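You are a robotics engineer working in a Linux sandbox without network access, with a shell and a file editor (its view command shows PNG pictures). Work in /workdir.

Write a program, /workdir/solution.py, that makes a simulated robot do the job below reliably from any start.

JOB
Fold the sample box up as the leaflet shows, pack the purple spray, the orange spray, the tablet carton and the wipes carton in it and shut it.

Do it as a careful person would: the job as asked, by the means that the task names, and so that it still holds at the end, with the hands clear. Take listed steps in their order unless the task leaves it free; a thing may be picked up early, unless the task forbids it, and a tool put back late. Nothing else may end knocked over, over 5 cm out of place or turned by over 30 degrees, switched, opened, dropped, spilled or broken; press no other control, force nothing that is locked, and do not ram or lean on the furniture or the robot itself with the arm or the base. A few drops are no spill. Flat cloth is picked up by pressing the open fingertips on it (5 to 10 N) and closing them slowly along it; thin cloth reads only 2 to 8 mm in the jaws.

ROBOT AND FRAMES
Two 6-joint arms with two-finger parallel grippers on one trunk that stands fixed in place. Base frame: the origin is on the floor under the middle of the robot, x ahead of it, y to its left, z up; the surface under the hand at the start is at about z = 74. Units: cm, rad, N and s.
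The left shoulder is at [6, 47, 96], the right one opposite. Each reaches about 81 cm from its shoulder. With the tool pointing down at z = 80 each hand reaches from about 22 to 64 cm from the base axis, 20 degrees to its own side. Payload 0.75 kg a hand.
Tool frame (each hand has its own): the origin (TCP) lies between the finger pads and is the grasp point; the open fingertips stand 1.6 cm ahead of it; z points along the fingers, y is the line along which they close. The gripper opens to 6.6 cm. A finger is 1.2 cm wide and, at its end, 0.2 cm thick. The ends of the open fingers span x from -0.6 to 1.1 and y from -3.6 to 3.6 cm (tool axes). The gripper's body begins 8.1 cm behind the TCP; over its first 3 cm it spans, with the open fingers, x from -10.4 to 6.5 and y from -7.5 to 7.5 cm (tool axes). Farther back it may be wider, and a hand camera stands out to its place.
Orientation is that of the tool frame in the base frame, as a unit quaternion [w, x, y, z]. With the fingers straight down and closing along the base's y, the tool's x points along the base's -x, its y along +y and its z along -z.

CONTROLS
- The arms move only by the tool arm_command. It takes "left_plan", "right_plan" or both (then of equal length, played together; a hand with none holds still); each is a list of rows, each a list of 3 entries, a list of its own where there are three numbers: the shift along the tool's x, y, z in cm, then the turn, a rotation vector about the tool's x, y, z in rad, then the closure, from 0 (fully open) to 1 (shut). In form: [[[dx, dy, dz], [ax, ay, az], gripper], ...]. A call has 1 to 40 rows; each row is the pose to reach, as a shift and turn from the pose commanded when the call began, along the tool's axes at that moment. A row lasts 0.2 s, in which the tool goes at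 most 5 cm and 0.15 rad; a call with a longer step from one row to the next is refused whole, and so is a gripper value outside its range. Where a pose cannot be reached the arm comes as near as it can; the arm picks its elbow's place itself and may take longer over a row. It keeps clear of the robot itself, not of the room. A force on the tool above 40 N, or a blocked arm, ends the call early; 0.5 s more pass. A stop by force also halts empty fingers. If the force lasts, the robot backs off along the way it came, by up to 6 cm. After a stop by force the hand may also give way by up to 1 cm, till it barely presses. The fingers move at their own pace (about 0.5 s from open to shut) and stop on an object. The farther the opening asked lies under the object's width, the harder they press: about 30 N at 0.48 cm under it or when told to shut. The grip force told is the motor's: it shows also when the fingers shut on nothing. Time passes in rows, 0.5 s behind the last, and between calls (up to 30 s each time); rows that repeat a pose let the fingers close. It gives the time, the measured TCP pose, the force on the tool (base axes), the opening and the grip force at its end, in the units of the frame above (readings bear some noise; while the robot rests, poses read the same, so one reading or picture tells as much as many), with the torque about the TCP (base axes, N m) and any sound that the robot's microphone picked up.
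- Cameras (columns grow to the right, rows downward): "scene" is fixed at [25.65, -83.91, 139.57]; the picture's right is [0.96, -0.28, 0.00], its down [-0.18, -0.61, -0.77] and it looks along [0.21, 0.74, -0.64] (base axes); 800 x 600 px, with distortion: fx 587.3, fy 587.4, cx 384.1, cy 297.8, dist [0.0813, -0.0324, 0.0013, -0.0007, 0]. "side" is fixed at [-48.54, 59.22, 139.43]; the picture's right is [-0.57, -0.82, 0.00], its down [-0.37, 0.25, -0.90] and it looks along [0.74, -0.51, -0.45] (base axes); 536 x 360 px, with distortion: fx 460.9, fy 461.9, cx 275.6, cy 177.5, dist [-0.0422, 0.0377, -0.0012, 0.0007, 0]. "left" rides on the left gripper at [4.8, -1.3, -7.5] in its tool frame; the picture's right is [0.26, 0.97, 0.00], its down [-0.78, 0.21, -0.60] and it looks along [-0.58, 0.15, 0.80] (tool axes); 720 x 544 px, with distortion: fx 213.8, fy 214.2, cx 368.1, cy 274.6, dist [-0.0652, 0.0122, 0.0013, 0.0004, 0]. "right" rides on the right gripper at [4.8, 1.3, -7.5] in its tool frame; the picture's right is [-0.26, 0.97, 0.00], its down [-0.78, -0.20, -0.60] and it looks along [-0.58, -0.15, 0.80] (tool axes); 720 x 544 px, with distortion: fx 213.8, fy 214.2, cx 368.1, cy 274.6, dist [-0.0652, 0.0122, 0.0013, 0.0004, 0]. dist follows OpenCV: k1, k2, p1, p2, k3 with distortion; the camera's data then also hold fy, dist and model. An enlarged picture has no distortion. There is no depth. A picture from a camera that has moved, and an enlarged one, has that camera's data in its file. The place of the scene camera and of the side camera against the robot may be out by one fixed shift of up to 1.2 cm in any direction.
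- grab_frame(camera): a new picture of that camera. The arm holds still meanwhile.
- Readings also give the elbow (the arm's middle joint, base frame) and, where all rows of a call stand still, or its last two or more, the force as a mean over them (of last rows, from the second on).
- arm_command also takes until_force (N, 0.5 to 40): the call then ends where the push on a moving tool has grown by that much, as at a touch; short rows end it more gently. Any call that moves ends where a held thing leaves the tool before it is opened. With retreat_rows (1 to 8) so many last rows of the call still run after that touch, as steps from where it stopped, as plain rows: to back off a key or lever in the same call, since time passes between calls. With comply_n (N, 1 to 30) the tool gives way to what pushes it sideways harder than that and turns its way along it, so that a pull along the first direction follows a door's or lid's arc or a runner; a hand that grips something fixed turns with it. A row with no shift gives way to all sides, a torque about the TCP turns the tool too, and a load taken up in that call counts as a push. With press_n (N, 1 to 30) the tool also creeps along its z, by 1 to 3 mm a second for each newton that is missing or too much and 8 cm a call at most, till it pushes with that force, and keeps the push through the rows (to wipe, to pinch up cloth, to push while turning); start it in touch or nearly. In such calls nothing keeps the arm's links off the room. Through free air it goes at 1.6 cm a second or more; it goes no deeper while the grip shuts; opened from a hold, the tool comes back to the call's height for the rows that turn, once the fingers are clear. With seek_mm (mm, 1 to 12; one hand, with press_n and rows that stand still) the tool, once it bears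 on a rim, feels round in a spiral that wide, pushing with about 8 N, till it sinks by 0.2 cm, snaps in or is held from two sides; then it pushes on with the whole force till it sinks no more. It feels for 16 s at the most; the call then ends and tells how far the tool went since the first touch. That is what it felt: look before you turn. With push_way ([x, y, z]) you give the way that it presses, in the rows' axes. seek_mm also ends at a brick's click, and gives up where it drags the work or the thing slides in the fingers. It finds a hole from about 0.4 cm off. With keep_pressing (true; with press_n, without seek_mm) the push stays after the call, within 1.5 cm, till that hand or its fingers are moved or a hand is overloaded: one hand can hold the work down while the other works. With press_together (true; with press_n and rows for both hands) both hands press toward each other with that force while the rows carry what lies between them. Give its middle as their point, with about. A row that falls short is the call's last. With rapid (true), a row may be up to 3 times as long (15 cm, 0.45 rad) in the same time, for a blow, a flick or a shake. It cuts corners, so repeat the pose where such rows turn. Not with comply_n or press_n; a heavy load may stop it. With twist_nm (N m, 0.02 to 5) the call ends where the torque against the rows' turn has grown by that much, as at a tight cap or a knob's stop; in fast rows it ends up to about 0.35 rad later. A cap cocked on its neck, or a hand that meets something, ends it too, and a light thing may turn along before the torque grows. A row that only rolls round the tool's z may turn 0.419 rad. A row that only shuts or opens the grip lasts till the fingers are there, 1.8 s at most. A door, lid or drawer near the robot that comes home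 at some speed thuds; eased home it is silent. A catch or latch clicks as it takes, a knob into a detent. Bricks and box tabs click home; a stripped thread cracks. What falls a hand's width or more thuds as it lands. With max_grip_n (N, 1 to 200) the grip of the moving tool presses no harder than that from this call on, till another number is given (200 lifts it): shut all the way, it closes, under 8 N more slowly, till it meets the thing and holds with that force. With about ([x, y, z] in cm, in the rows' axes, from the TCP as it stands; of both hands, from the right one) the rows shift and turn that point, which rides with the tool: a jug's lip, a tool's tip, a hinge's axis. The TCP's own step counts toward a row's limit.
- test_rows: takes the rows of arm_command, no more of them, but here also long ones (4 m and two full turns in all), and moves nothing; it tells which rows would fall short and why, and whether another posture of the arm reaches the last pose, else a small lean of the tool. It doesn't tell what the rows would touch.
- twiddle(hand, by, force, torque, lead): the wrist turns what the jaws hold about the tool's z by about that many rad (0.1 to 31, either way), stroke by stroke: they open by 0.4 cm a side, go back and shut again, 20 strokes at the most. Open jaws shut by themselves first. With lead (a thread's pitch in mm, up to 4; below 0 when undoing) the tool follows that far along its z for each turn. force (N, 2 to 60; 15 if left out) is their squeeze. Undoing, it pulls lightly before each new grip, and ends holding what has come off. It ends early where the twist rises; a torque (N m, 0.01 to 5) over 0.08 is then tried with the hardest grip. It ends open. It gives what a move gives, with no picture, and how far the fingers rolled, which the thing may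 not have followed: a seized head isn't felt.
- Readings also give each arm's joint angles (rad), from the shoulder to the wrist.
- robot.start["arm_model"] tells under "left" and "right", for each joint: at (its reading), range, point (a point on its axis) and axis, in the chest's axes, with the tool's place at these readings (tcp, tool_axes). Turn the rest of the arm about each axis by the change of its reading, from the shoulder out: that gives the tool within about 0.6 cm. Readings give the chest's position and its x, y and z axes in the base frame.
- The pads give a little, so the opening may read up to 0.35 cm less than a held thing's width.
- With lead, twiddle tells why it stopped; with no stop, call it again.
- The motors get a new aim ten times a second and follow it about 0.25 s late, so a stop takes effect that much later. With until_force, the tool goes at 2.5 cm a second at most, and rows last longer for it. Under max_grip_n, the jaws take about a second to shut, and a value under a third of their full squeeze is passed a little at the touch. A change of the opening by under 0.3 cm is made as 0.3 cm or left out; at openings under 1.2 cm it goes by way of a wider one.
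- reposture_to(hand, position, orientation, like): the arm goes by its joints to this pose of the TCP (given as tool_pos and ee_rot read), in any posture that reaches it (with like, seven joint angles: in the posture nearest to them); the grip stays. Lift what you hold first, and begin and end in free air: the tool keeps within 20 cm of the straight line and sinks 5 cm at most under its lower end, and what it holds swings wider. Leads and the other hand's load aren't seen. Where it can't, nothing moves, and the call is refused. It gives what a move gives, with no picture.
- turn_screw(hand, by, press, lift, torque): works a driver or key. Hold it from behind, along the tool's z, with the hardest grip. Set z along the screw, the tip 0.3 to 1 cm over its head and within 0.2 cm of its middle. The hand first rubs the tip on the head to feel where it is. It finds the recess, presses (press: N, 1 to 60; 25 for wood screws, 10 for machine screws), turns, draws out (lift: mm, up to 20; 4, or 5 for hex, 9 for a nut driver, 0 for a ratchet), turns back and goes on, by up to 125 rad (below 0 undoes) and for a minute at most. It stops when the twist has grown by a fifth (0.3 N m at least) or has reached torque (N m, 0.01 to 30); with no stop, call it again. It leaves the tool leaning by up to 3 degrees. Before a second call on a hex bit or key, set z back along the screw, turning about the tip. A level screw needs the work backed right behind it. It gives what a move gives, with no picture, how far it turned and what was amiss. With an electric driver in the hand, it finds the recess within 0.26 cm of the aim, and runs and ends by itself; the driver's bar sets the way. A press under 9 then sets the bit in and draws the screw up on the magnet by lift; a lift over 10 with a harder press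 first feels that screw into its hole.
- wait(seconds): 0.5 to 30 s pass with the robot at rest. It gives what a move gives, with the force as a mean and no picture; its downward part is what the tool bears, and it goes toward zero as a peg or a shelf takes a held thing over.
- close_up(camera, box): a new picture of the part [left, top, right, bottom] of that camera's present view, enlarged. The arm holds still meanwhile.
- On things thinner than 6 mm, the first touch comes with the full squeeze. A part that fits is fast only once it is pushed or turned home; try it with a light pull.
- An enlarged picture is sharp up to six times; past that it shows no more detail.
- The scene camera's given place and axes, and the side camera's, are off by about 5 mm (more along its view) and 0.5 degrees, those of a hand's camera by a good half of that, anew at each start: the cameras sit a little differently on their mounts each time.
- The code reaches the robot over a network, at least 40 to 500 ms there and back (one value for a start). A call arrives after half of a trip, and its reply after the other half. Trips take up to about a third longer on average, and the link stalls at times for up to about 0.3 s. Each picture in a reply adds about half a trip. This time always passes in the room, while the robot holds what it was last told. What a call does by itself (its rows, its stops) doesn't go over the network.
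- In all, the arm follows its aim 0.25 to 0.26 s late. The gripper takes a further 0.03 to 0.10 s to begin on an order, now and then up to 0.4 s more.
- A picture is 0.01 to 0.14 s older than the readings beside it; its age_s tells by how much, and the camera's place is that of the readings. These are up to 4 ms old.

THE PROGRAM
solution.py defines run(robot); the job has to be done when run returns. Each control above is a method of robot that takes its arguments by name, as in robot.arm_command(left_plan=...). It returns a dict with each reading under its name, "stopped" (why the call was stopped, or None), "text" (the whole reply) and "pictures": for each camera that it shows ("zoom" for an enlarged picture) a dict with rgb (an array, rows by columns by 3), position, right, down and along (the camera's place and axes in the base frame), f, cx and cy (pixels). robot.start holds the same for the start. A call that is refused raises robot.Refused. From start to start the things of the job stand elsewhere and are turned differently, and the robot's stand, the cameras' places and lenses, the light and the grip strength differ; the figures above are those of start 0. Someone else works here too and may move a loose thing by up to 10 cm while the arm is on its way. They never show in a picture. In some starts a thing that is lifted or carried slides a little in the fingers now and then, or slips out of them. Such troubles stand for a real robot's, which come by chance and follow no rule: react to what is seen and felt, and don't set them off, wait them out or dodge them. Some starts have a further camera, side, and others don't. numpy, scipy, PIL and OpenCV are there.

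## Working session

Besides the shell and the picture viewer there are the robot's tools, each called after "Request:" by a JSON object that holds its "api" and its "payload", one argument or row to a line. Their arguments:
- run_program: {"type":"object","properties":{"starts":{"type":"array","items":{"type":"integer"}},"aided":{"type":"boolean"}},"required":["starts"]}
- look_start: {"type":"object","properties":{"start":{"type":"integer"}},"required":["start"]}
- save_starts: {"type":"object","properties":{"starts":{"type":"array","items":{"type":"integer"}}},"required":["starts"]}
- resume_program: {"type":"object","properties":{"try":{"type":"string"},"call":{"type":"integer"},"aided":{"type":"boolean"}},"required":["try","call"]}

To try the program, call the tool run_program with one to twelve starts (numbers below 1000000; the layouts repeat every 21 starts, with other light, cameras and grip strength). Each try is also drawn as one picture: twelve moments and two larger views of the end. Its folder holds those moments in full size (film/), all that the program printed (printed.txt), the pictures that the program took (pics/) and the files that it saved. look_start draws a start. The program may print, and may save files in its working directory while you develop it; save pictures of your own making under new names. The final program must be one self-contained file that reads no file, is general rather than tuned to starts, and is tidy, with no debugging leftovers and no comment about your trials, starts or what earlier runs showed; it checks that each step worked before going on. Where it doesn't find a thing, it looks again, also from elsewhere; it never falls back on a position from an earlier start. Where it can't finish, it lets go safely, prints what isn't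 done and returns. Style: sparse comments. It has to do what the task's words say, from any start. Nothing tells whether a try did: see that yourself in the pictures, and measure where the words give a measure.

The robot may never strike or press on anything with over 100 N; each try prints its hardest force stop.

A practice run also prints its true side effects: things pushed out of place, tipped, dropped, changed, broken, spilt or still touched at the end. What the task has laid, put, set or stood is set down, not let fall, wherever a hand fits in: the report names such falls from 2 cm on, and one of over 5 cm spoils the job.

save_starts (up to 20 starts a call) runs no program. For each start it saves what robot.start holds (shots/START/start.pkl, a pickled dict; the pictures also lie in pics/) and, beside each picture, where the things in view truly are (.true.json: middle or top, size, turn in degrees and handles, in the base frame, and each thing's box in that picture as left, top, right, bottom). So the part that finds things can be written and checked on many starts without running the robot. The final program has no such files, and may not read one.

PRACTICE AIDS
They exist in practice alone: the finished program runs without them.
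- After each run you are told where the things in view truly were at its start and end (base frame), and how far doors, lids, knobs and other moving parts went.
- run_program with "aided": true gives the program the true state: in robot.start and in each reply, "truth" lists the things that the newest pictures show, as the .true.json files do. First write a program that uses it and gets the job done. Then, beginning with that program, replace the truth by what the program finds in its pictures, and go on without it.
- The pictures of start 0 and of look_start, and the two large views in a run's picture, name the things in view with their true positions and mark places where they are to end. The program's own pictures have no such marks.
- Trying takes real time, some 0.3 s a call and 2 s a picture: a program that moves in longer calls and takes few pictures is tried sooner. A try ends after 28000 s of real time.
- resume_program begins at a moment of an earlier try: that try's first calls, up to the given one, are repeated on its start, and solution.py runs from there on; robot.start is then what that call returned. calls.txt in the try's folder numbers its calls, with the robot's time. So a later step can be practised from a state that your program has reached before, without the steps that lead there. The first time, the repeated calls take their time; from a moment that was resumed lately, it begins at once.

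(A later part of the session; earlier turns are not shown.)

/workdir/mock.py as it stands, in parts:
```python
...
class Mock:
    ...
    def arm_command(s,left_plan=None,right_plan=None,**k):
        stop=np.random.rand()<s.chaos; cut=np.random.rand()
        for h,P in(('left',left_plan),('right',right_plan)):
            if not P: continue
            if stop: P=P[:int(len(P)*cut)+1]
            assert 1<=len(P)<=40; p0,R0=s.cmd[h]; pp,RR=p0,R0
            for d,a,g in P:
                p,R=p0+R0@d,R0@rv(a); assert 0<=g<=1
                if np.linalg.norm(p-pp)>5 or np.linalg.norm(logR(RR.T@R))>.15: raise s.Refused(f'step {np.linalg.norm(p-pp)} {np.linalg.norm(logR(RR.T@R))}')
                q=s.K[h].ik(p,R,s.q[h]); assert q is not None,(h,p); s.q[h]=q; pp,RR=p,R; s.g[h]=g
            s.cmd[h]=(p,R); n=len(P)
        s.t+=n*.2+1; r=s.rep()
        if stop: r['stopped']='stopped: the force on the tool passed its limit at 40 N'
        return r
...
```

Request:
{"api": "run_program", "payload": {
  "starts": [92,93,94,95,96,97,98,99,100,101],
  "aided": true
}}

```text
start 92: the program ran to its end; ended at 1718 s after 1386 calls; force stops 2, the hardest at 40 N; side effects: none; picture: runs/114_start92/film.png
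truly, at the start (base frame, cm): sample box middle [44.4, -7.2, 74.1], turned 161.0 degrees; purple spray middle [40.3, 26.4, 76.1], turned -87.0 degrees; sample box inside top [44.3, -7.4, 74.3], turned 161.0 degrees; orange spray middle [40.6, 20.0, 76.1], turned -87.0 degrees; tablet carton middle [56.6, 18.7, 75.1], turned -26.0 degrees; wipes carton middle [66.6, 26.8, 75.0], turned -105.0 degrees; bottle rest middle [40.4, 23.1, 74.6], turned -87.0 degrees; sample box right back ear middle [29.6, -13.4, 74.1], turned to 0.0 degrees (shut 90.0, open 0.0); sample box right side middle [32.9, -3.4, 74.1], turned to 0.0 degrees (shut 90.0, open 0.0); sample box right lid wing middle [27.2, -23.6, 74.1], turned to 0.0 degrees (shut 90.0, open 0.0); sample box back wall middle [41.0, -17.3, 74.1], turned to -0.0 degrees (shut 90.0, open 0.0); sample box right front ear middle [36.4, 6.8, 74.1], turned to -0.0 degrees (shut 90.0, open 0.0); sample box lid middle [37.8, -26.8, 74.1], turned to 0.0 degrees (shut 90.0, open 0.0); sample box inner wall middle [49.5, 7.9, 74.1], turned to -0.0 degrees (shut 90.0, open 0.0); sample box front wall middle [47.7, 2.8, 74.1], turned to -0.0 degrees (shut 90.0, open 0.0); sample box wall top middle [48.6, 5.4, 74.1], turned to -0.0 degrees (shut 90.0, open 0.0)
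truly, at the end (base frame, cm): sample box middle [36.8, 1.2, 74.1], turned 180.0 degrees; purple spray middle [37.2, -4.9, 75.9], turned 89.0 degrees; orange spray middle [36.5, -0.9, 75.9], turned -90.0 degrees; tablet carton middle [33.0, 3.6, 75.4], turned 90.0 degrees; bottle rest middle [40.4, 23.9, 74.6], turned -88.0 degrees; sample box wall top middle [36.8, 9.0, 79.0], turned to 83.8 degrees (shut 90.0, open 0.0); sample box front wall middle [36.8, 9.4, 76.6], turned to 89.4 degrees (shut 90.0, open 0.0); sample box inner wall middle [36.8, 8.6, 76.7], turned to 95.4 degrees (shut 90.0, open 0.0); sample box lid flap middle [36.8, 8.2, 76.6], turned to 86.0 degrees (shut 90.0, open 0.0); sample box right back ear middle [29.7, -6.6, 76.6], turned to 90.7 degrees (shut 90.0, open 0.0); sample box back wall middle [36.7, -7.1, 76.6], turned to 87.6 degrees (shut 90.0, open 0.0); sample box left back ear middle [43.7, -6.7, 76.6], turned to 89.4 degrees (shut 90.0, open 0.0); sample box right side middle [27.1, 1.2, 76.6], turned to 89.4 degrees (shut 90.0, open 0.0); sample box right lid wing middle [27.5, 0.8, 76.9], turned to 88.0 degrees (shut 90.0, open 0.0); sample box lid middle [36.7, 0.5, 78.8], turned to 93.7 degrees (shut 90.0, open 0.0); folded teal t-shirt middle [52.6, -62.0, 76.9], turned -89.0 degrees
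truly, parts that move: sample box right back ear turns from 90 (shut) to 0 (open) degrees: 0 at the start, -77.7 to 172 on the way, 90.7 at the end; sample box right side turns from 90 (shut) to 0 (open) degrees: 0 at the start, 0 to 160.7 on the way, 89.4 at the end; sample box right lid wing turns from 90 (shut) to 0 (open) degrees: 0 at the start, 0 to 163.7 on the way, 88 at the end; sample box back wall turns from 90 (shut) to 0 (open) degrees: -0 at the start, -0.3 to 90.5 on the way, 87.6 at the end; sample box right front ear turns from 90 (shut) to 0 (open) degrees: -0 at the start, -77.7 to 166.5 on the way, 89.6 at the end; sample box lid turns from 90 (shut) to 0 (open) degrees: 0 at the start, -1.3 to 93.7 on the way, 93.7 at the end; sample box inner wall turns from 90 (shut) to 0 (open) degrees: -0 at the start, -0 to 109.9 on the way, 95.4 at the end; sample box front wall turns from 90 (shut) to 0 (open) degrees: -0 at the start, -2.7 to 90.6 on the way, 89.4 at the end
the box is folded, packed and shut

start 93: the program ran to its end; ended at 1603 s after 1518 calls; force stops 2, the hardest at 40 N; side effects: none; picture: runs/114_start93/film.png
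truly, at the start (base frame, cm): sample box middle [38.3, -8.9, 74.1], turned 176.0 degrees; purple spray middle [27.6, 26.2, 76.1], turned -92.0 degrees; sample box inside top [38.3, -9.1, 74.3], turned 176.0 degrees; orange spray middle [27.4, 19.8, 76.1], turned -92.0 degrees; tablet carton middle [50.3, 14.1, 75.1], turned 4.0 degrees; wipes carton middle [51.7, 25.2, 75.0], turned 37.0 degrees; sample box right side middle [26.3, -8.1, 74.1], turned to 0.0 degrees (shut 90.0, open 0.0); sample box back wall middle [37.6, -19.5, 74.1], turned to -0.0 degrees (shut 90.0, open 0.0); sample box front wall middle [39.0, 1.6, 74.1], turned to -0.0 degrees (shut 90.0, open 0.0); sample box right back ear middle [25.6, -18.6, 74.1], turned to 0.0 degrees (shut 90.0, open 0.0); bottle rest middle [27.4, 23.0, 74.6], turned -92.0 degrees; sample box right front ear middle [27.0, 2.6, 74.1], turned to -0.0 degrees (shut 90.0, open 0.0); sample box wall top middle [39.2, 4.4, 74.1], turned to -0.0 degrees (shut 90.0, open 0.0); sample box left side middle [50.3, -9.7, 74.1], turned to 0.0 degrees (shut 90.0, open 0.0); sample box inner wall middle [39.4, 7.0, 74.1], turned to 0.0 degrees (shut 90.0, open 0.0); sample box left back ear middle [49.6, -20.2, 74.1], turned to 0.0 degrees (shut 90.0, open 0.0)
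truly, at the end (base frame, cm): sample box middle [32.5, -0.5, 74.1], turned 168.0 degrees; purple spray middle [31.1, -6.7, 75.8], turned 80.0 degrees; orange spray middle [31.4, -3.2, 75.9], turned -104.0 degrees; tablet carton middle [29.5, 2.6, 75.4], turned 77.0 degrees; wipes carton middle [36.6, 1.1, 75.3], turned -102.0 degrees; bottle rest middle [27.5, 23.4, 74.6], turned -93.0 degrees; sample box right front ear middle [27.6, 8.6, 76.6], turned to 89.6 degrees (shut 90.0, open 0.0); sample box back wall middle [30.8, -8.5, 76.6], turned to 90.0 degrees (shut 90.0, open 0.0); sample box wall top middle [34.2, 7.2, 79.0], turned to 81.2 degrees (shut 90.0, open 0.0); sample box left back ear middle [37.7, -9.7, 76.6], turned to 89.6 degrees (shut 90.0, open 0.0); sample box right back ear middle [24.0, -6.7, 76.6], turned to 89.6 degrees (shut 90.0, open 0.0); sample box front wall middle [34.3, 7.5, 76.6], turned to 89.5 degrees (shut 90.0, open 0.0); sample box inner wall middle [34.1, 6.8, 76.7], turned to 97.9 degrees (shut 90.0, open 0.0); folded teal t-shirt middle [42.7, -62.0, 76.9], turned -89.0 degrees; sample box lid flap middle [34.1, 6.5, 76.6], turned to 88.9 degrees (shut 90.0, open 0.0); folded teal t-shirt middle [42.2, -61.8, 74.9], turned -91.0 degrees
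truly, parts that move: sample box right side turns from 90 (shut) to 0 (open) degrees: 0 at the start, 0 to 162 on the way, 89.3 at the end; sample box back wall turns from 90 (shut) to 0 (open) degrees: -0 at the start, -1.1 to 90.5 on the way, 90 at the end; sample box front wall turns from 90 (shut) to 0 (open) degrees: -0 at the start, -1.3 to 90.7 on the way, 89.5 at the end; sample box right back ear turns from 90 (shut) to 0 (open) degrees: 0 at the start, -78.9 to 172 on the way, 89.6 at the end; sample box right front ear turns from 90 (shut) to 0 (open) degrees: -0 at the start, -78.9 to 172 on the way, 89.6 at the end; sample box wall top turns from 90 (shut) to 0 (open) degrees: -0 at the start, -0 to 97.7 on the way, 81.2 at the end; sample box left side turns from 90 (shut) to 0 (open) degrees: 0 at the start, 0 to 150.2 on the way, 89.3 at the end; sample box inner wall turns from 90 (shut) to 0 (open) degrees: 0 at the start, 0 to 112.6 on the way, 97.9 at the end
the box is folded, packed and shut

start 94: the program ran to its end; ended at 1815 s after 1608 calls; force stops 2, the hardest at 40 N; side effects: none; picture: runs/114_start94/film.png
truly, at the start (base frame, cm): sample box middle [43.9, -9.6, 74.1], turned -155.0 degrees; purple spray middle [37.1, 20.3, 76.1], turned -131.0 degrees; sample box inside top [43.9, -9.8, 74.3], turned -155.0 degrees; orange spray middle [32.9, 15.5, 76.1], turned -131.0 degrees; tablet carton middle [48.6, 20.0, 75.1], turned -77.0 degrees; wipes carton middle [62.6, 18.4, 75.0], turned -163.0 degrees; bottle rest middle [34.9, 18.0, 74.6], turned -131.0 degrees; sample box right front ear middle [28.4, -5.1, 74.1], turned to -0.0 degrees (shut 90.0, open 0.0); sample box right side middle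 [33.0, -14.8, 74.1], turned to 0.0 degrees (shut 90.0, open 0.0); sample box front wall middle [39.3, -0.1, 74.1], turned to -0.0 degrees (shut 90.0, open 0.0); sample box wall top middle [38.1, 2.4, 74.1], turned to -0.0 degrees (shut 90.0, open 0.0); sample box inner wall middle [37.0, 4.8, 74.1], turned to 0.0 degrees (shut 90.0, open 0.0); sample box left front ear middle [50.1, 5.2, 74.1], turned to -0.0 degrees (shut 90.0, open 0.0); sample box right back ear middle [37.5, -24.3, 74.1], turned to 0.0 degrees (shut 90.0, open 0.0); sample box back wall middle [48.4, -19.2, 74.1], turned to -0.0 degrees (shut 90.0, open 0.0); sample box left side middle [54.8, -4.5, 74.1], turned to 0.0 degrees (shut 90.0, open 0.0)
truly, at the end (base frame, cm): sample box middle [32.1, -3.2, 74.1], turned 168.0 degrees; bottle rest middle [35.2, 18.2, 74.6], turned -132.0 degrees; sample box back wall middle [30.4, -11.3, 76.6], turned to 88.5 degrees (shut 90.0, open 0.0); sample box right back ear middle [23.7, -9.5, 76.6], turned to 90.0 degrees (shut 90.0, open 0.0); sample box right front ear middle [27.1, 5.8, 76.6], turned to 89.6 degrees (shut 90.0, open 0.0); sample box wall top middle [33.7, 4.5, 79.0], turned to 83.4 degrees (shut 90.0, open 0.0); sample box lid middle [32.0, -3.8, 78.8], turned to 92.7 degrees (shut 90.0, open 0.0); sample box front wall middle [33.8, 4.8, 76.6], turned to 89.4 degrees (shut 90.0, open 0.0); sample box inner wall middle [33.6, 4.1, 76.7], turned to 95.7 degrees (shut 90.0, open 0.0); sample box lid flap middle [33.6, 3.7, 76.6], turned to 87.2 degrees (shut 90.0, open 0.0); sample box left lid wing middle [41.1, -5.4, 76.9], turned to 89.6 degrees (shut 90.0, open 0.0); sample box right lid wing middle [23.0, -1.7, 76.9], turned to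 89.6 degrees (shut 90.0, open 0.0); sample box left side middle [41.6, -5.2, 76.6], turned to 89.3 degrees (shut 90.0, open 0.0); sample box right side middle [22.7, -1.3, 76.6], turned to 89.7 degrees (shut 90.0, open 0.0); folded teal t-shirt middle [47.7, -67.0, 76.9], turned -89.0 degrees; folded teal t-shirt middle [47.2, -66.8, 74.9], turned -91.0 degrees
truly, parts that move: sample box right front ear turns from 90 (shut) to 0 (open) degrees: -0 at the start, -78.9 to 168 on the way, 89.6 at the end; sample box right side turns from 90 (shut) to 0 (open) degrees: 0 at the start, 0 to 161.4 on the way, 89.7 at the end; sample box front wall turns from 90 (shut) to 0 (open) degrees: -0 at the start, -2.8 to 90.6 on the way, 89.4 at the end; sample box wall top turns from 90 (shut) to 0 (open) degrees: -0 at the start, -0 to 97.7 on the way, 83.4 at the end; sample box inner wall turns from 90 (shut) to 0 (open) degrees: 0 at the start, 0 to 109.6 on the way, 95.7 at the end; sample box left front ear turns from 90 (shut) to 0 (open) degrees: -0 at the start, -78.9 to 168.6 on the way, 90.2 at the end; sample box right back ear turns from 90 (shut) to 0 (open) degrees: 0 at the start, -78.9 to 172 on the way, 90 at the end; sample box back wall turns from 90 (shut) to 0 (open) degrees: -0 at the start, -0.2 to 90.5 on the way, 88.5 at the end
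the box is folded, packed and shut

start 95: the program ran to its end; ended at 1800 s after 1681 calls; force stops 2, the hardest at 40 N; side effects: none; picture: runs/114_start95/film.png
truly, at the start (base frame, cm): sample box middle [46.0, -11.4, 74.1], turned -154.0 degrees; purple spray middle [35.3, 20.0, 76.1], turned -87.0 degrees; sample box inside top [46.1, -11.5, 74.3], turned -154.0 degrees; orange spray middle [35.6, 13.6, 76.1], turned -87.0 degrees; tablet carton middle [48.8, 21.5, 75.1], turned 118.0 degrees; wipes carton middle [57.4, 19.8, 75.0], turned 63.0 degrees; sample box right front ear middle [30.5, -6.9, 74.1], turned to -0.0 degrees (shut 90.0, open 0.0); bottle rest middle [35.4, 16.8, 74.6], turned -87.0 degrees; sample box right side middle [35.1, -16.6, 74.1], turned to 0.0 degrees (shut 90.0, open 0.0); sample box front wall middle [41.4, -1.8, 74.1], turned to -0.0 degrees (shut 90.0, open 0.0); sample box wall top middle [40.2, 0.6, 74.1], turned to -0.0 degrees (shut 90.0, open 0.0); sample box inner wall middle [39.1, 3.1, 74.1], turned to 0.0 degrees (shut 90.0, open 0.0); sample box right back ear middle [39.6, -26.1, 74.1], turned to 0.0 degrees (shut 90.0, open 0.0); sample box left front ear middle [52.2, 3.5, 74.1], turned to -0.0 degrees (shut 90.0, open 0.0); sample box back wall middle [50.5, -20.9, 74.1], turned to -0.0 degrees (shut 90.0, open 0.0); sample box left side middle [56.9, -6.2, 74.1], turned to 0.0 degrees (shut 90.0, open 0.0)
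truly, at the end (base frame, cm): sample box middle [31.6, -1.8, 74.1], turned 169.0 degrees; purple spray middle [30.3, -7.5, 75.9], turned 78.0 degrees; orange spray middle [29.3, -3.7, 75.8], turned -100.0 degrees; tablet carton middle [28.5, 1.0, 75.4], turned -100.0 degrees; bottle rest middle [35.7, 17.3, 74.6], turned -87.0 degrees; sample box back wall middle [30.0, -9.9, 76.6], turned to 87.2 degrees (shut 90.0, open 0.0); sample box right back ear middle [23.3, -8.2, 76.6], turned to 89.4 degrees (shut 90.0, open 0.0); sample box wall top middle [33.0, 6.0, 79.0], turned to 80.2 degrees (shut 90.0, open 0.0); sample box front wall middle [33.0, 6.3, 76.6], turned to 89.5 degrees (shut 90.0, open 0.0); sample box lid flap middle [32.8, 5.1, 77.4], turned to 88.2 degrees (shut 90.0, open 0.0); sample box inner wall middle [32.9, 5.6, 76.7], turned to 98.8 degrees (shut 90.0, open 0.0); sample box lid middle [31.4, -2.5, 79.2], turned to 91.1 degrees (shut 90.0, open 0.0); sample box left lid wing middle [40.5, -3.8, 77.3], turned to 91.8 degrees (shut 90.0, open 0.0); sample box right lid wing middle [22.5, -0.5, 77.3], turned to 90.8 degrees (shut 90.0, open 0.0); sample box left side middle [41.1, -3.5, 76.6], turned to 89.3 degrees (shut 90.0, open 0.0); sample box right side middle [22.0, 0.0, 76.6], turned to 89.3 degrees (shut 90.0, open 0.0)
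truly, parts that move: sample box right front ear turns from 90 (shut) to 0 (open) degrees: -0 at the start, -77.3 to 164.7 on the way, 89.6 at the end; sample box right side turns from 90 (shut) to 0 (open) degrees: 0 at the start, 0 to 160.7 on the way, 89.3 at the end; sample box front wall turns from 90 (shut) to 0 (open) degrees: -0 at the start, -2.2 to 90.7 on the way, 89.5 at the end; sample box wall top turns from 90 (shut) to 0 (open) degrees: -0 at the start, -0 to 97.7 on the way, 80.2 at the end; sample box inner wall turns from 90 (shut) to 0 (open) degrees: 0 at the start, 0 to 112.6 on the way, 98.8 at the end; sample box right back ear turns from 90 (shut) to 0 (open) degrees: 0 at the start, -77.3 to 172 on the way, 89.4 at the end; sample box left front ear turns from 90 (shut) to 0 (open) degrees: -0 at the start, -78.9 to 172 on the way, 89.6 at the end; sample box back wall turns from 90 (shut) to 0 (open) degrees: -0 at the start, -0.8 to 90.5 on the way, 87.2 at the end
the box is folded, packed and shut

start 96: the program ran to its end; ended at 1603 s after 1220 calls; force stops 2, the hardest at 40 N; side effects: none; picture: runs/114_start96/film.png
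truly, at the start (base frame, cm): sample box middle [43.3, -13.0, 74.1], turned -166.0 degrees; purple spray middle [35.7, 20.6, 76.1], turned -85.0 degrees; sample box inside top [43.3, -13.2, 74.3], turned -166.0 degrees; orange spray middle [36.3, 14.2, 76.1], turned -85.0 degrees; tablet carton middle [55.4, 9.2, 75.1], turned 5.0 degrees; wipes carton middle [59.6, 18.4, 75.0], turned -99.0 degrees; bottle rest middle [35.9, 17.4, 74.6], turned -85.0 degrees; sample box inner wall middle [39.5, 2.5, 74.1], turned to 0.0 degrees (shut 90.0, open 0.0); sample box right front ear middle [29.1, -5.5, 74.1], turned to -0.0 degrees (shut 90.0, open 0.0); sample box right side middle [31.6, -15.9, 74.1], turned to 0.0 degrees (shut 90.0, open 0.0); sample box wall top middle [40.2, -0.1, 74.1], turned to -0.0 degrees (shut 90.0, open 0.0); sample box front wall middle [40.8, -2.8, 74.1], turned to -0.0 degrees (shut 90.0, open 0.0); sample box left front ear middle [52.5, 0.2, 74.1], turned to -0.0 degrees (shut 90.0, open 0.0); sample box right back ear middle [34.1, -26.1, 74.1], turned to 0.0 degrees (shut 90.0, open 0.0); sample box back wall middle [45.8, -23.3, 74.1], turned to -0.0 degrees (shut 90.0, open 0.0); sample box right lid wing middle [37.5, -36.0, 74.1], turned to 0.0 degrees (shut 90.0, open 0.0)
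truly, at the end (base frame, cm): sample box middle [36.3, -9.9, 74.2], turned -179.0 degrees; purple spray middle [35.7, 20.6, 76.1], turned -85.0 degrees; sample box inside top [36.3, -10.1, 74.3], turned -179.0 degrees; orange spray middle [36.3, 14.2, 76.1], turned -85.0 degrees; tablet carton middle [55.4, 9.2, 75.1], turned 5.0 degrees; wipes carton middle [59.6, 18.4, 75.0], turned -99.0 degrees; sample box right lid wing middle [25.5, -31.0, 74.2], turned to 0.0 degrees (shut 90.0, open 0.0); sample box lid flap middle [36.7, -40.2, 74.2], turned to 0.0 degrees (shut 90.0, open 0.0); sample box lid middle [36.6, -30.6, 74.1], turned to -0.0 degrees (shut 90.0, open 0.0); sample box right back ear middle [29.4, -17.8, 76.6], turned to 91.6 degrees (shut 90.0, open 0.0); sample box back wall middle [36.4, -20.5, 74.2], turned to 0.0 degrees (shut 90.0, open 0.0); bottle rest middle [35.9, 17.4, 74.6], turned -85.0 degrees; sample box left lid wing middle [47.6, -30.7, 74.2], turned to 0.1 degrees (shut 90.0, open 0.0); sample box left back ear middle [43.3, -17.9, 76.5], turned to 85.9 degrees (shut 90.0, open 0.0); sample box right side middle [26.6, -10.1, 76.6], turned to 89.0 degrees (shut 90.0, open 0.0); sample box left side middle [45.9, -9.8, 76.6], turned to 90.0 degrees (shut 90.0, open 0.0)
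truly, parts that move: sample box inner wall turns from 90 (shut) to 0 (open) degrees: 0 at the start, 0 to 109.8 on the way, 95.9 at the end; sample box right front ear turns from 90 (shut) to 0 (open) degrees: -0 at the start, -77.5 to 170.4 on the way, 89.6 at the end; sample box right side turns from 90 (shut) to 0 (open) degrees: 0 at the start, 0 to 161.2 on the way, 89 at the end; sample box wall top turns from 90 (shut) to 0 (open) degrees: -0 at the start, -0.1 to 97.7 on the way, 83.2 at the end; sample box front wall turns from 90 (shut) to 0 (open) degrees: -0 at the start, -3.3 to 90.6 on the way, 89.4 at the end; sample box left front ear turns from 90 (shut) to 0 (open) degrees: -0 at the start, -76 to 172 on the way, 89.6 at the end; sample box right back ear turns from 90 (shut) to 0 (open) degrees: 0 at the start, -77.5 to 172 on the way, 91.6 at the end; sample box back wall turns from 90 (shut) to 0 (open) degrees: -0 at the start, -0.5 to 0.5 on the way, 0 at the end
the front wall does not lock; not done: folding it, packing it, shutting it

start 97: the program ran to its end; ended at 1551 s after 1471 calls; force stops 1, the hardest at 40 N; side effects: none; picture: runs/114_start97/film.png
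truly, at the start (base frame, cm): sample box middle [43.4, -9.1, 74.1], turned 153.0 degrees; purple spray middle [37.7, 17.4, 76.1], turned 176.0 degrees; sample box inside top [43.4, -9.3, 74.3], turned 153.0 degrees; orange spray middle [31.3, 17.9, 76.1], turned 176.0 degrees; tablet carton middle [47.1, 15.8, 75.1], turned -169.0 degrees; wipes carton middle [61.3, 20.8, 75.0], turned -109.0 degrees; sample box right side middle [32.6, -3.7, 74.1], turned to 0.0 degrees (shut 90.0, open 0.0); sample box right back ear middle [28.0, -13.1, 74.1], turned to 0.0 degrees (shut 90.0, open 0.0); sample box back wall middle [38.7, -18.6, 74.1], turned to -0.0 degrees (shut 90.0, open 0.0); sample box right front ear middle [37.5, 5.9, 74.1], turned to -0.0 degrees (shut 90.0, open 0.0); bottle rest middle [34.5, 17.8, 74.6], turned 176.0 degrees; sample box front wall middle [48.2, 0.4, 74.1], turned to -0.0 degrees (shut 90.0, open 0.0); sample box right lid wing middle [24.2, -22.9, 74.1], turned to 0.0 degrees (shut 90.0, open 0.0); sample box wall top middle [49.4, 2.8, 74.1], turned to -0.0 degrees (shut 90.0, open 0.0); sample box lid middle [34.2, -27.6, 74.1], turned to 0.0 degrees (shut 90.0, open 0.0); sample box left side middle [54.2, -14.5, 74.1], turned to 0.0 degrees (shut 90.0, open 0.0)
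truly, at the end (base frame, cm): sample box middle [36.4, -1.3, 74.1], turned -180.0 degrees; bottle rest middle [34.7, 17.5, 74.6], turned 174.0 degrees; sample box right back ear middle [29.5, -9.2, 76.6], turned to 89.5 degrees (shut 90.0, open 0.0); sample box back wall middle [36.5, -9.5, 76.6], turned to 89.0 degrees (shut 90.0, open 0.0); sample box wall top middle [36.3, 6.5, 79.0], turned to 80.2 degrees (shut 90.0, open 0.0); sample box front wall middle [36.3, 6.9, 76.6], turned to 89.6 degrees (shut 90.0, open 0.0); sample box inner wall middle [36.3, 6.2, 76.7], turned to 99.8 degrees (shut 90.0, open 0.0); sample box lid flap middle [36.3, 5.8, 76.7], turned to 86.9 degrees (shut 90.0, open 0.0); sample box left back ear middle [43.4, -9.0, 76.6], turned to 92.5 degrees (shut 90.0, open 0.0); sample box right lid wing middle [27.2, -1.7, 77.0], turned to 90.4 degrees (shut 90.0, open 0.0); sample box lid middle [36.4, -1.9, 78.8], turned to 92.0 degrees (shut 90.0, open 0.0); sample box right side middle [26.7, -1.4, 76.6], turned to 89.3 degrees (shut 90.0, open 0.0); folded teal t-shirt middle [47.6, -67.0, 76.9], turned -89.0 degrees; folded teal t-shirt middle [47.2, -66.8, 74.9], turned -91.0 degrees; sample box left lid wing middle [45.7, -1.5, 77.0], turned to 87.8 degrees (shut 90.0, open 0.0)
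truly, parts that move: sample box right side turns from 90 (shut) to 0 (open) degrees: 0 at the start, 0 to 161.2 on the way, 89.3 at the end; sample box right back ear turns from 90 (shut) to 0 (open) degrees: 0 at the start, -78.8 to 172 on the way, 89.5 at the end; sample box back wall turns from 90 (shut) to 0 (open) degrees: -0 at the start, -0.2 to 90.6 on the way, 89 at the end; sample box right front ear turns from 90 (shut) to 0 (open) degrees: -0 at the start, -78.8 to 169.3 on the way, 89.6 at the end; sample box front wall turns from 90 (shut) to 0 (open) degrees: -0 at the start, -2.2 to 90.6 on the way, 89.6 at the end; sample box right lid wing turns from 90 (shut) to 0 (open) degrees: 0 at the start, 0 to 164.5 on the way, 90.4 at the end; sample box wall top turns from 90 (shut) to 0 (open) degrees: -0 at the start, -0 to 97.3 on the way, 80.2 at the end; sample box lid turns from 90 (shut) to 0 (open) degrees: 0 at the start, -1.2 to 92 on the way, 92 at the end
the box is folded, packed and shut

start 98: the program ran to its end; ended at 1995 s after 1464 calls; force stops 2, the hardest at 40 N; side effects: none; picture: runs/114_start98/film.png
truly, at the start (base frame, cm): sample box middle [41.8, -18.6, 74.1], turned 169.0 degrees; purple spray middle [37.3, 20.3, 76.1], turned -114.0 degrees; sample box inside top [41.7, -18.7, 74.3], turned 169.0 degrees; orange spray middle [34.7, 14.4, 76.1], turned -114.0 degrees; tablet carton middle [51.3, 12.2, 75.1], turned 44.0 degrees; wipes carton middle [63.4, 20.3, 75.0], turned -109.0 degrees; sample box right side middle [29.9, -16.4, 74.1], turned to 0.0 degrees (shut 90.0, open 0.0); bottle rest middle [35.9, 17.4, 74.6], turned -114.0 degrees; sample box right front ear middle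 [31.9, -5.8, 74.1], turned to -0.0 degrees (shut 90.0, open 0.0); sample box front wall middle [43.7, -8.2, 74.1], turned to -0.0 degrees (shut 90.0, open 0.0); sample box right back ear middle [28.0, -26.7, 74.1], turned to 0.0 degrees (shut 90.0, open 0.0); sample box wall top middle [44.2, -5.5, 74.1], turned to -0.0 degrees (shut 90.0, open 0.0); sample box back wall middle [39.8, -29.0, 74.1], turned to -0.0 degrees (shut 90.0, open 0.0); sample box inner wall middle [44.7, -2.8, 74.1], turned to 0.0 degrees (shut 90.0, open 0.0); sample box left side middle [53.6, -20.8, 74.1], turned to 0.0 degrees (shut 90.0, open 0.0); sample box left front ear middle [55.6, -10.2, 74.1], turned to -0.0 degrees (shut 90.0, open 0.0)
truly, at the end (base frame, cm): sample box middle [31.7, -1.5, 74.1], turned 169.0 degrees; bottle rest middle [36.2, 17.7, 74.6], turned -115.0 degrees; sample box back wall middle [30.1, -9.5, 76.6], turned to 88.1 degrees (shut 90.0, open 0.0); sample box wall top middle [33.2, 6.2, 79.0], turned to 84.3 degrees (shut 90.0, open 0.0); sample box front wall middle [33.3, 6.6, 76.6], turned to 89.5 degrees (shut 90.0, open 0.0); sample box inner wall middle [33.2, 5.9, 76.7], turned to 96.0 degrees (shut 90.0, open 0.0); sample box lid middle [31.6, -2.1, 78.8], turned to 92.9 degrees (shut 90.0, open 0.0); sample box left front ear middle [39.9, 4.9, 76.6], turned to 89.6 degrees (shut 90.0, open 0.0); sample box left lid wing middle [40.6, -3.6, 77.0], turned to 90.4 degrees (shut 90.0, open 0.0); sample box right side middle [22.2, 0.5, 76.6], turned to 89.3 degrees (shut 90.0, open 0.0); sample box right lid wing middle [22.6, 0.0, 77.0], turned to 91.3 degrees (shut 90.0, open 0.0); sample box left side middle [41.2, -3.4, 76.6], turned to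 89.3 degrees (shut 90.0, open 0.0); folded teal t-shirt middle [47.6, -67.0, 76.9], turned -89.0 degrees; folded teal t-shirt middle [47.2, -66.8, 74.9], turned -91.0 degrees
truly, parts that move: sample box right side turns from 90 (shut) to 0 (open) degrees: 0 at the start, 0 to 161.1 on the way, 89.3 at the end; sample box right front ear turns from 90 (shut) to 0 (open) degrees: -0 at the start, -78.7 to 172 on the way, 89.6 at the end; sample box front wall turns from 90 (shut) to 0 (open) degrees: -0 at the start, -2.7 to 90.7 on the way, 89.5 at the end; sample box right back ear turns from 90 (shut) to 0 (open) degrees: 0 at the start, -78.7 to 172 on the way, 89.8 at the end; sample box wall top turns from 90 (shut) to 0 (open) degrees: -0 at the start, -0 to 97.7 on the way, 84.3 at the end; sample box back wall turns from 90 (shut) to 0 (open) degrees: -0 at the start, -0.3 to 90.5 on the way, 88.1 at the end; sample box inner wall turns from 90 (shut) to 0 (open) degrees: 0 at the start, 0 to 100.8 on the way, 96 at the end; sample box left side turns from 90 (shut) to 0 (open) degrees: 0 at the start, 0 to 160.6 on the way, 89.3 at the end
the box is folded, packed and shut

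start 99: the program ran to its end; ended at 1886 s after 1610 calls; force stops 2, the hardest at 40 N; side effects: none; picture: runs/114_start99/film.png
truly, at the start (base frame, cm): sample box middle [35.9, -3.9, 74.1], turned 152.0 degrees; purple spray middle [28.4, 19.5, 76.1], turned 67.0 degrees; sample box inside top [35.8, -4.1, 74.3], turned 152.0 degrees; orange spray middle [30.9, 25.3, 76.1], turned 67.0 degrees; tablet carton middle [44.0, 26.9, 75.1], turned -106.0 degrees; wipes carton middle [55.6, 18.9, 75.0], turned 148.0 degrees; sample box right side middle [25.2, 1.7, 74.1], turned to 0.0 degrees (shut 90.0, open 0.0); sample box right front ear middle [30.2, 11.2, 74.1], turned to -0.0 degrees (shut 90.0, open 0.0); sample box right back ear middle [20.3, -7.6, 74.1], turned to 0.0 degrees (shut 90.0, open 0.0); sample box front wall middle [40.8, 5.4, 74.1], turned to -0.0 degrees (shut 90.0, open 0.0); sample box back wall middle [30.9, -13.3, 74.1], turned to -0.0 degrees (shut 90.0, open 0.0); sample box wall top middle [42.1, 7.9, 74.1], turned to -0.0 degrees (shut 90.0, open 0.0); sample box inner wall middle [43.4, 10.2, 74.1], turned to -0.0 degrees (shut 90.0, open 0.0); bottle rest middle [29.7, 22.3, 74.6], turned 67.0 degrees; sample box left side middle [46.5, -9.6, 74.1], turned to 0.0 degrees (shut 90.0, open 0.0); sample box right lid wing middle [16.3, -17.3, 74.1], turned to 0.0 degrees (shut 90.0, open 0.0)
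truly, at the end (base frame, cm): sample box middle [31.0, 0.4, 74.1], turned -167.0 degrees; purple spray middle [32.9, -4.8, 75.9], turned -78.0 degrees; sample box inside top [31.0, 0.3, 74.3], turned -167.0 degrees; orange spray middle [33.1, -1.7, 75.8], turned 102.0 degrees; tablet carton middle [26.9, 1.8, 75.4], turned 103.0 degrees; wipes carton middle [34.2, 3.2, 75.3], turned 102.0 degrees; bottle rest middle [30.0, 23.4, 74.6], turned 68.0 degrees; sample box wall top middle [29.2, 8.1, 79.0], turned to 82.4 degrees (shut 90.0, open 0.0); sample box right back ear middle [26.0, -8.8, 76.5], turned to 89.6 degrees (shut 90.0, open 0.0); sample box front wall middle [29.2, 8.4, 76.6], turned to 89.4 degrees (shut 90.0, open 0.0); sample box left front ear middle [35.8, 9.6, 76.6], turned to 89.6 degrees (shut 90.0, open 0.0); sample box inner wall middle [29.3, 7.7, 76.7], turned to 96.7 degrees (shut 90.0, open 0.0); sample box lid flap middle [29.4, 7.4, 76.6], turned to 88.1 degrees (shut 90.0, open 0.0); sample box back wall middle [32.8, -7.5, 76.6], turned to 89.3 degrees (shut 90.0, open 0.0); sample box right front ear middle [22.7, 6.6, 76.5], turned to 89.6 degrees (shut 90.0, open 0.0); folded teal t-shirt middle [42.6, -62.0, 76.9], turned -89.0 degrees
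truly, parts that move: sample box right side turns from 90 (shut) to 0 (open) degrees: 0 at the start, 0 to 161.3 on the way, 91.1 at the end; sample box right front ear turns from 90 (shut) to 0 (open) degrees: -0 at the start, -78.9 to 171.5 on the way, 89.6 at the end; sample box right back ear turns from 90 (shut) to 0 (open) degrees: 0 at the start, -78.9 to 168.8 on the way, 89.6 at the end; sample box front wall turns from 90 (shut) to 0 (open) degrees: -0 at the start, -2.6 to 90.6 on the way, 89.4 at the end; sample box back wall turns from 90 (shut) to 0 (open) degrees: -0 at the start, -0.5 to 90.5 on the way, 89.3 at the end; sample box wall top turns from 90 (shut) to 0 (open) degrees: -0 at the start, -0 to 97.5 on the way, 82.4 at the end; sample box inner wall turns from 90 (shut) to 0 (open) degrees: -0 at the start, -0 to 110.3 on the way, 96.7 at the end; sample box left side turns from 90 (shut) to 0 (open) degrees: 0 at the start, 0 to 161.7 on the way, 89.3 at the end
the box is folded, packed and shut

start 100: the program ran to its end; ended at 1325 s after 1221 calls; force stops 1, the hardest at 40 N; side effects: none; picture: runs/114_start100/film.png
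truly, at the start (base frame, cm): sample box middle [41.3, -4.1, 74.2], turned 176.0 degrees; purple spray middle [40.2, 25.5, 76.1], turned -78.0 degrees; sample box inside top [41.3, -4.3, 74.3], turned 176.0 degrees; orange spray middle [41.5, 19.3, 76.1], turned -78.0 degrees; tablet carton middle [54.9, 23.1, 75.1], turned -90.0 degrees; wipes carton middle [62.2, 25.2, 75.0], turned 104.0 degrees; sample box right side middle [29.2, -3.4, 74.2], turned to -0.0 degrees (shut 90.0, open 0.0); sample box right back ear middle [28.6, -13.9, 74.2], turned to 0.0 degrees (shut 90.0, open 0.0); sample box back wall middle [40.6, -14.7, 74.1], turned to -0.0 degrees (shut 90.0, open 0.0); sample box right front ear middle [29.9, 7.3, 74.1], turned to -0.0 degrees (shut 90.0, open 0.0); sample box front wall middle [41.9, 6.4, 74.1], turned to -0.0 degrees (shut 90.0, open 0.0); sample box wall top middle [42.1, 9.2, 74.1], turned to 0.0 degrees (shut 90.0, open 0.0); sample box inner wall middle [42.3, 11.8, 74.1], turned to 0.0 degrees (shut 90.0, open 0.0); sample box left side middle [53.3, -4.9, 74.2], turned to -0.0 degrees (shut 90.0, open 0.0); bottle rest middle [40.8, 22.4, 74.6], turned -79.0 degrees; sample box left back ear middle [52.6, -15.4, 74.2], turned to 0.0 degrees (shut 90.0, open 0.0)
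truly, at the end (base frame, cm): sample box middle [38.4, -5.1, 74.2], turned -179.0 degrees; purple spray middle [40.2, 25.5, 76.1], turned -78.0 degrees; sample box inside top [38.4, -5.3, 74.3], turned -179.0 degrees; orange spray middle [41.5, 19.3, 76.1], turned -78.0 degrees; tablet carton middle [54.9, 23.1, 75.1], turned -90.0 degrees; wipes carton middle [62.2, 25.2, 75.0], turned 104.0 degrees; sample box right lid wing middle [27.7, -26.3, 74.1], turned to -0.0 degrees (shut 90.0, open 0.0); sample box lid flap middle [38.9, -35.4, 74.2], turned to 0.0 degrees (shut 90.0, open 0.0); sample box lid middle [38.8, -25.8, 74.1], turned to -0.0 degrees (shut 90.0, open 0.0); bottle rest middle [40.8, 22.4, 74.6], turned -79.0 degrees; sample box right back ear middle [31.6, -13.3, 76.5], turned to 84.4 degrees (shut 90.0, open 0.0); sample box back wall middle [38.6, -15.7, 74.2], turned to 0.0 degrees (shut 90.0, open 0.0); sample box left lid wing middle [49.8, -25.9, 74.2], turned to 0.1 degrees (shut 90.0, open 0.0); sample box left back ear middle [45.4, -13.1, 76.5], turned to 84.3 degrees (shut 90.0, open 0.0); sample box right side middle [28.8, -5.3, 76.6], turned to 89.9 degrees (shut 90.0, open 0.0); sample box right front ear middle [31.5, 2.6, 76.6], turned to 89.6 degrees (shut 90.0, open 0.0)
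truly, parts that move: sample box right side turns from 90 (shut) to 0 (open) degrees: -0 at the start, -0 to 161.7 on the way, 89.9 at the end; sample box right back ear turns from 90 (shut) to 0 (open) degrees: 0 at the start, -78.9 to 163.7 on the way, 84.4 at the end; sample box back wall turns from 90 (shut) to 0 (open) degrees: -0 at the start, -0.7 to 0.4 on the way, 0 at the end; sample box right front ear turns from 90 (shut) to 0 (open) degrees: -0 at the start, -78.9 to 165.9 on the way, 89.6 at the end; sample box front wall turns from 90 (shut) to 0 (open) degrees: -0 at the start, -5.3 to 90.6 on the way, 89.4 at the end; sample box wall top turns from 90 (shut) to 0 (open) degrees: 0 at the start, -0.4 to 97.5 on the way, 84.9 at the end; sample box inner wall turns from 90 (shut) to 0 (open) degrees: 0 at the start, -0.1 to 111.4 on the way, 94.2 at the end; sample box left side turns from 90 (shut) to 0 (open) degrees: -0 at the start, -0 to 161.3 on the way, 91.6 at the end
the front wall does not lock; not done: folding it, packing it, shutting it

start 101: the program ran to its end; ended at 1688 s after 1641 calls; force stops 1, the hardest at 40 N; side effects: none; picture: runs/114_start101/film.png
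truly, at the start (base frame, cm): sample box middle [39.9, -8.4, 74.1], turned 154.0 degrees; purple spray middle [42.1, 19.0, 76.1], turned -166.0 degrees; sample box inside top [39.8, -8.6, 74.3], turned 154.0 degrees; orange spray middle [35.9, 17.4, 76.1], turned -166.0 degrees; tablet carton middle [52.0, 14.8, 75.1], turned 7.0 degrees; wipes carton middle [63.8, 11.3, 75.0], turned 54.0 degrees; bottle rest middle [39.0, 18.3, 74.6], turned -166.0 degrees; sample box back wall middle [35.3, -18.0, 74.1], turned to -0.0 degrees (shut 90.0, open 0.0); sample box right back ear middle [24.5, -12.7, 74.1], turned to 0.0 degrees (shut 90.0, open 0.0); sample box right side middle [29.0, -3.2, 74.1], turned to 0.0 degrees (shut 90.0, open 0.0); sample box right front ear middle [33.7, 6.5, 74.1], turned to -0.0 degrees (shut 90.0, open 0.0); sample box lid middle [30.9, -27.0, 74.1], turned to -0.0 degrees (shut 90.0, open 0.0); sample box right lid wing middle [20.9, -22.5, 74.1], turned to 0.0 degrees (shut 90.0, open 0.0); sample box left back ear middle [46.2, -23.1, 74.1], turned to 0.0 degrees (shut 90.0, open 0.0); sample box front wall middle [44.5, 1.1, 74.1], turned to -0.0 degrees (shut 90.0, open 0.0); sample box left side middle [50.8, -13.7, 74.1], turned to 0.0 degrees (shut 90.0, open 0.0)
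truly, at the end (base frame, cm): sample box middle [32.4, -0.6, 74.1], turned 168.0 degrees; purple spray middle [31.7, -6.2, 75.9], turned 78.0 degrees; orange spray middle [31.7, -3.0, 75.9], turned -101.0 degrees; tablet carton middle [29.3, 2.4, 75.4], turned 79.0 degrees; bottle rest middle [37.8, 20.0, 74.6], turned -172.0 degrees; sample box back wall middle [30.8, -8.7, 76.6], turned to 87.5 degrees (shut 90.0, open 0.0); sample box wall top middle [34.0, 7.1, 79.0], turned to 86.4 degrees (shut 90.0, open 0.0); sample box left back ear middle [37.7, -9.7, 76.6], turned to 89.8 degrees (shut 90.0, open 0.0); sample box right back ear middle [24.0, -6.9, 76.6], turned to 89.4 degrees (shut 90.0, open 0.0); sample box front wall middle [34.1, 7.4, 76.6], turned to 89.5 degrees (shut 90.0, open 0.0); sample box inner wall middle [33.9, 6.7, 76.6], turned to 94.1 degrees (shut 90.0, open 0.0); sample box lid flap middle [33.8, 6.3, 76.6], turned to 84.4 degrees (shut 90.0, open 0.0); sample box lid middle [32.3, -1.3, 78.8], turned to 93.8 degrees (shut 90.0, open 0.0); sample box right side middle [23.0, 1.3, 76.6], turned to 89.7 degrees (shut 90.0, open 0.0); sample box right lid wing middle [23.3, 0.8, 76.9], turned to 90.3 degrees (shut 90.0, open 0.0); sample box left lid wing middle [41.4, -2.9, 76.9], turned to 90.1 degrees (shut 90.0, open 0.0)
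truly, parts that move: sample box back wall turns from 90 (shut) to 0 (open) degrees: -0 at the start, -0.3 to 90.5 on the way, 87.5 at the end; sample box right back ear turns from 90 (shut) to 0 (open) degrees: 0 at the start, -78.5 to 171.3 on the way, 89.4 at the end; sample box right side turns from 90 (shut) to 0 (open) degrees: 0 at the start, 0 to 161 on the way, 89.7 at the end; sample box right front ear turns from 90 (shut) to 0 (open) degrees: -0 at the start, -78.5 to 162.2 on the way, 89.6 at the end; sample box lid turns from 90 (shut) to 0 (open) degrees: -0 at the start, -1.4 to 93.8 on the way, 93.8 at the end; sample box right lid wing turns from 90 (shut) to 0 (open) degrees: 0 at the start, 0 to 165.3 on the way, 90.3 at the end; sample box left back ear turns from 90 (shut) to 0 (open) degrees: 0 at the start, -28.1 to 165 on the way, 89.8 at the end; sample box front wall turns from 90 (shut) to 0 (open) degrees: -0 at the start, -0.5 to 90.6 on the way, 89.5 at the end
the box is folded, packed and shut
```

```bash
cd /workdir; cp solution.py tmp/sol_114.py; grep -E '!!|BAD|LOST|CRASH' runs/114_*/log.txt | grep -v 'the box is folded' | sed 's/runs.114_start//; s/log.txt://; s/the force on the tool passed its limit at/F/' | cut -c1-150
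```

```text
100/ 411  463 !! stopped in row 19 (right hand): F 40 N, of 22
100/1209 1302 !! the front wall does not lock; not done: folding it, packing it, shutting it
101/ 410  406 !! stopped in row 18 (right hand): F 40 N, of 21
92/ 235  293 !! stopped in row 25 (right hand): F 40 N, of 25
92/ 406  497 !! stopped in row 21 (right hand): F 40 N, of 24
93/ 477  493 !! stopped in row 19 (right hand): F 40 N, of 24
93/ 480  496 !! stopped in row 5 (right hand): F 40 N, of 28
94/ 310  345 !! stopped in row 15 (right hand): F 40 N, of 22
94/ 593  681 !! stopped in row 24 (right hand): F 40 N, of 25
95/ 439  477 !! stopped in row 15 (right hand): F 40 N, of 21
95/ 464  499 !! stopped in row 15 (right hand): F 40 N, of 21
96/ 266  361 !! stopped in row 6 (right hand): F 40 N, of 6
96/ 311  426 !! stopped in row 26 (right hand): F 40 N, of 26
96/1206 1579 !! the front wall does not lock; not done: folding it, packing it, shutting it
97/ 295  309 !! stopped in row 15 (right hand): F 40 N, of 21
97/ 622  643 !! a move would fall short: right hand would fall short: row 4 (row 4: the arm would meet the robot's body; short by 0.5 cm and 0.0 rad; 
98/ 254  348 !! stopped in row 17 (right hand): F 40 N, of 22
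98/ 280  382 !! stopped in row 21 (right hand): F 40 N, of 22
99/ 373  436 !! stopped in row 18 (right hand): F 40 N, of 22
99/ 398  462 !! stopped in row 19 (right hand): F 40 N, of 21
99/1411 1674 !! stopped in row 5 (left hand): the held thing left the tool, of 18
99/1419 1678 !! the orange spray has slipped out of the fingers
```

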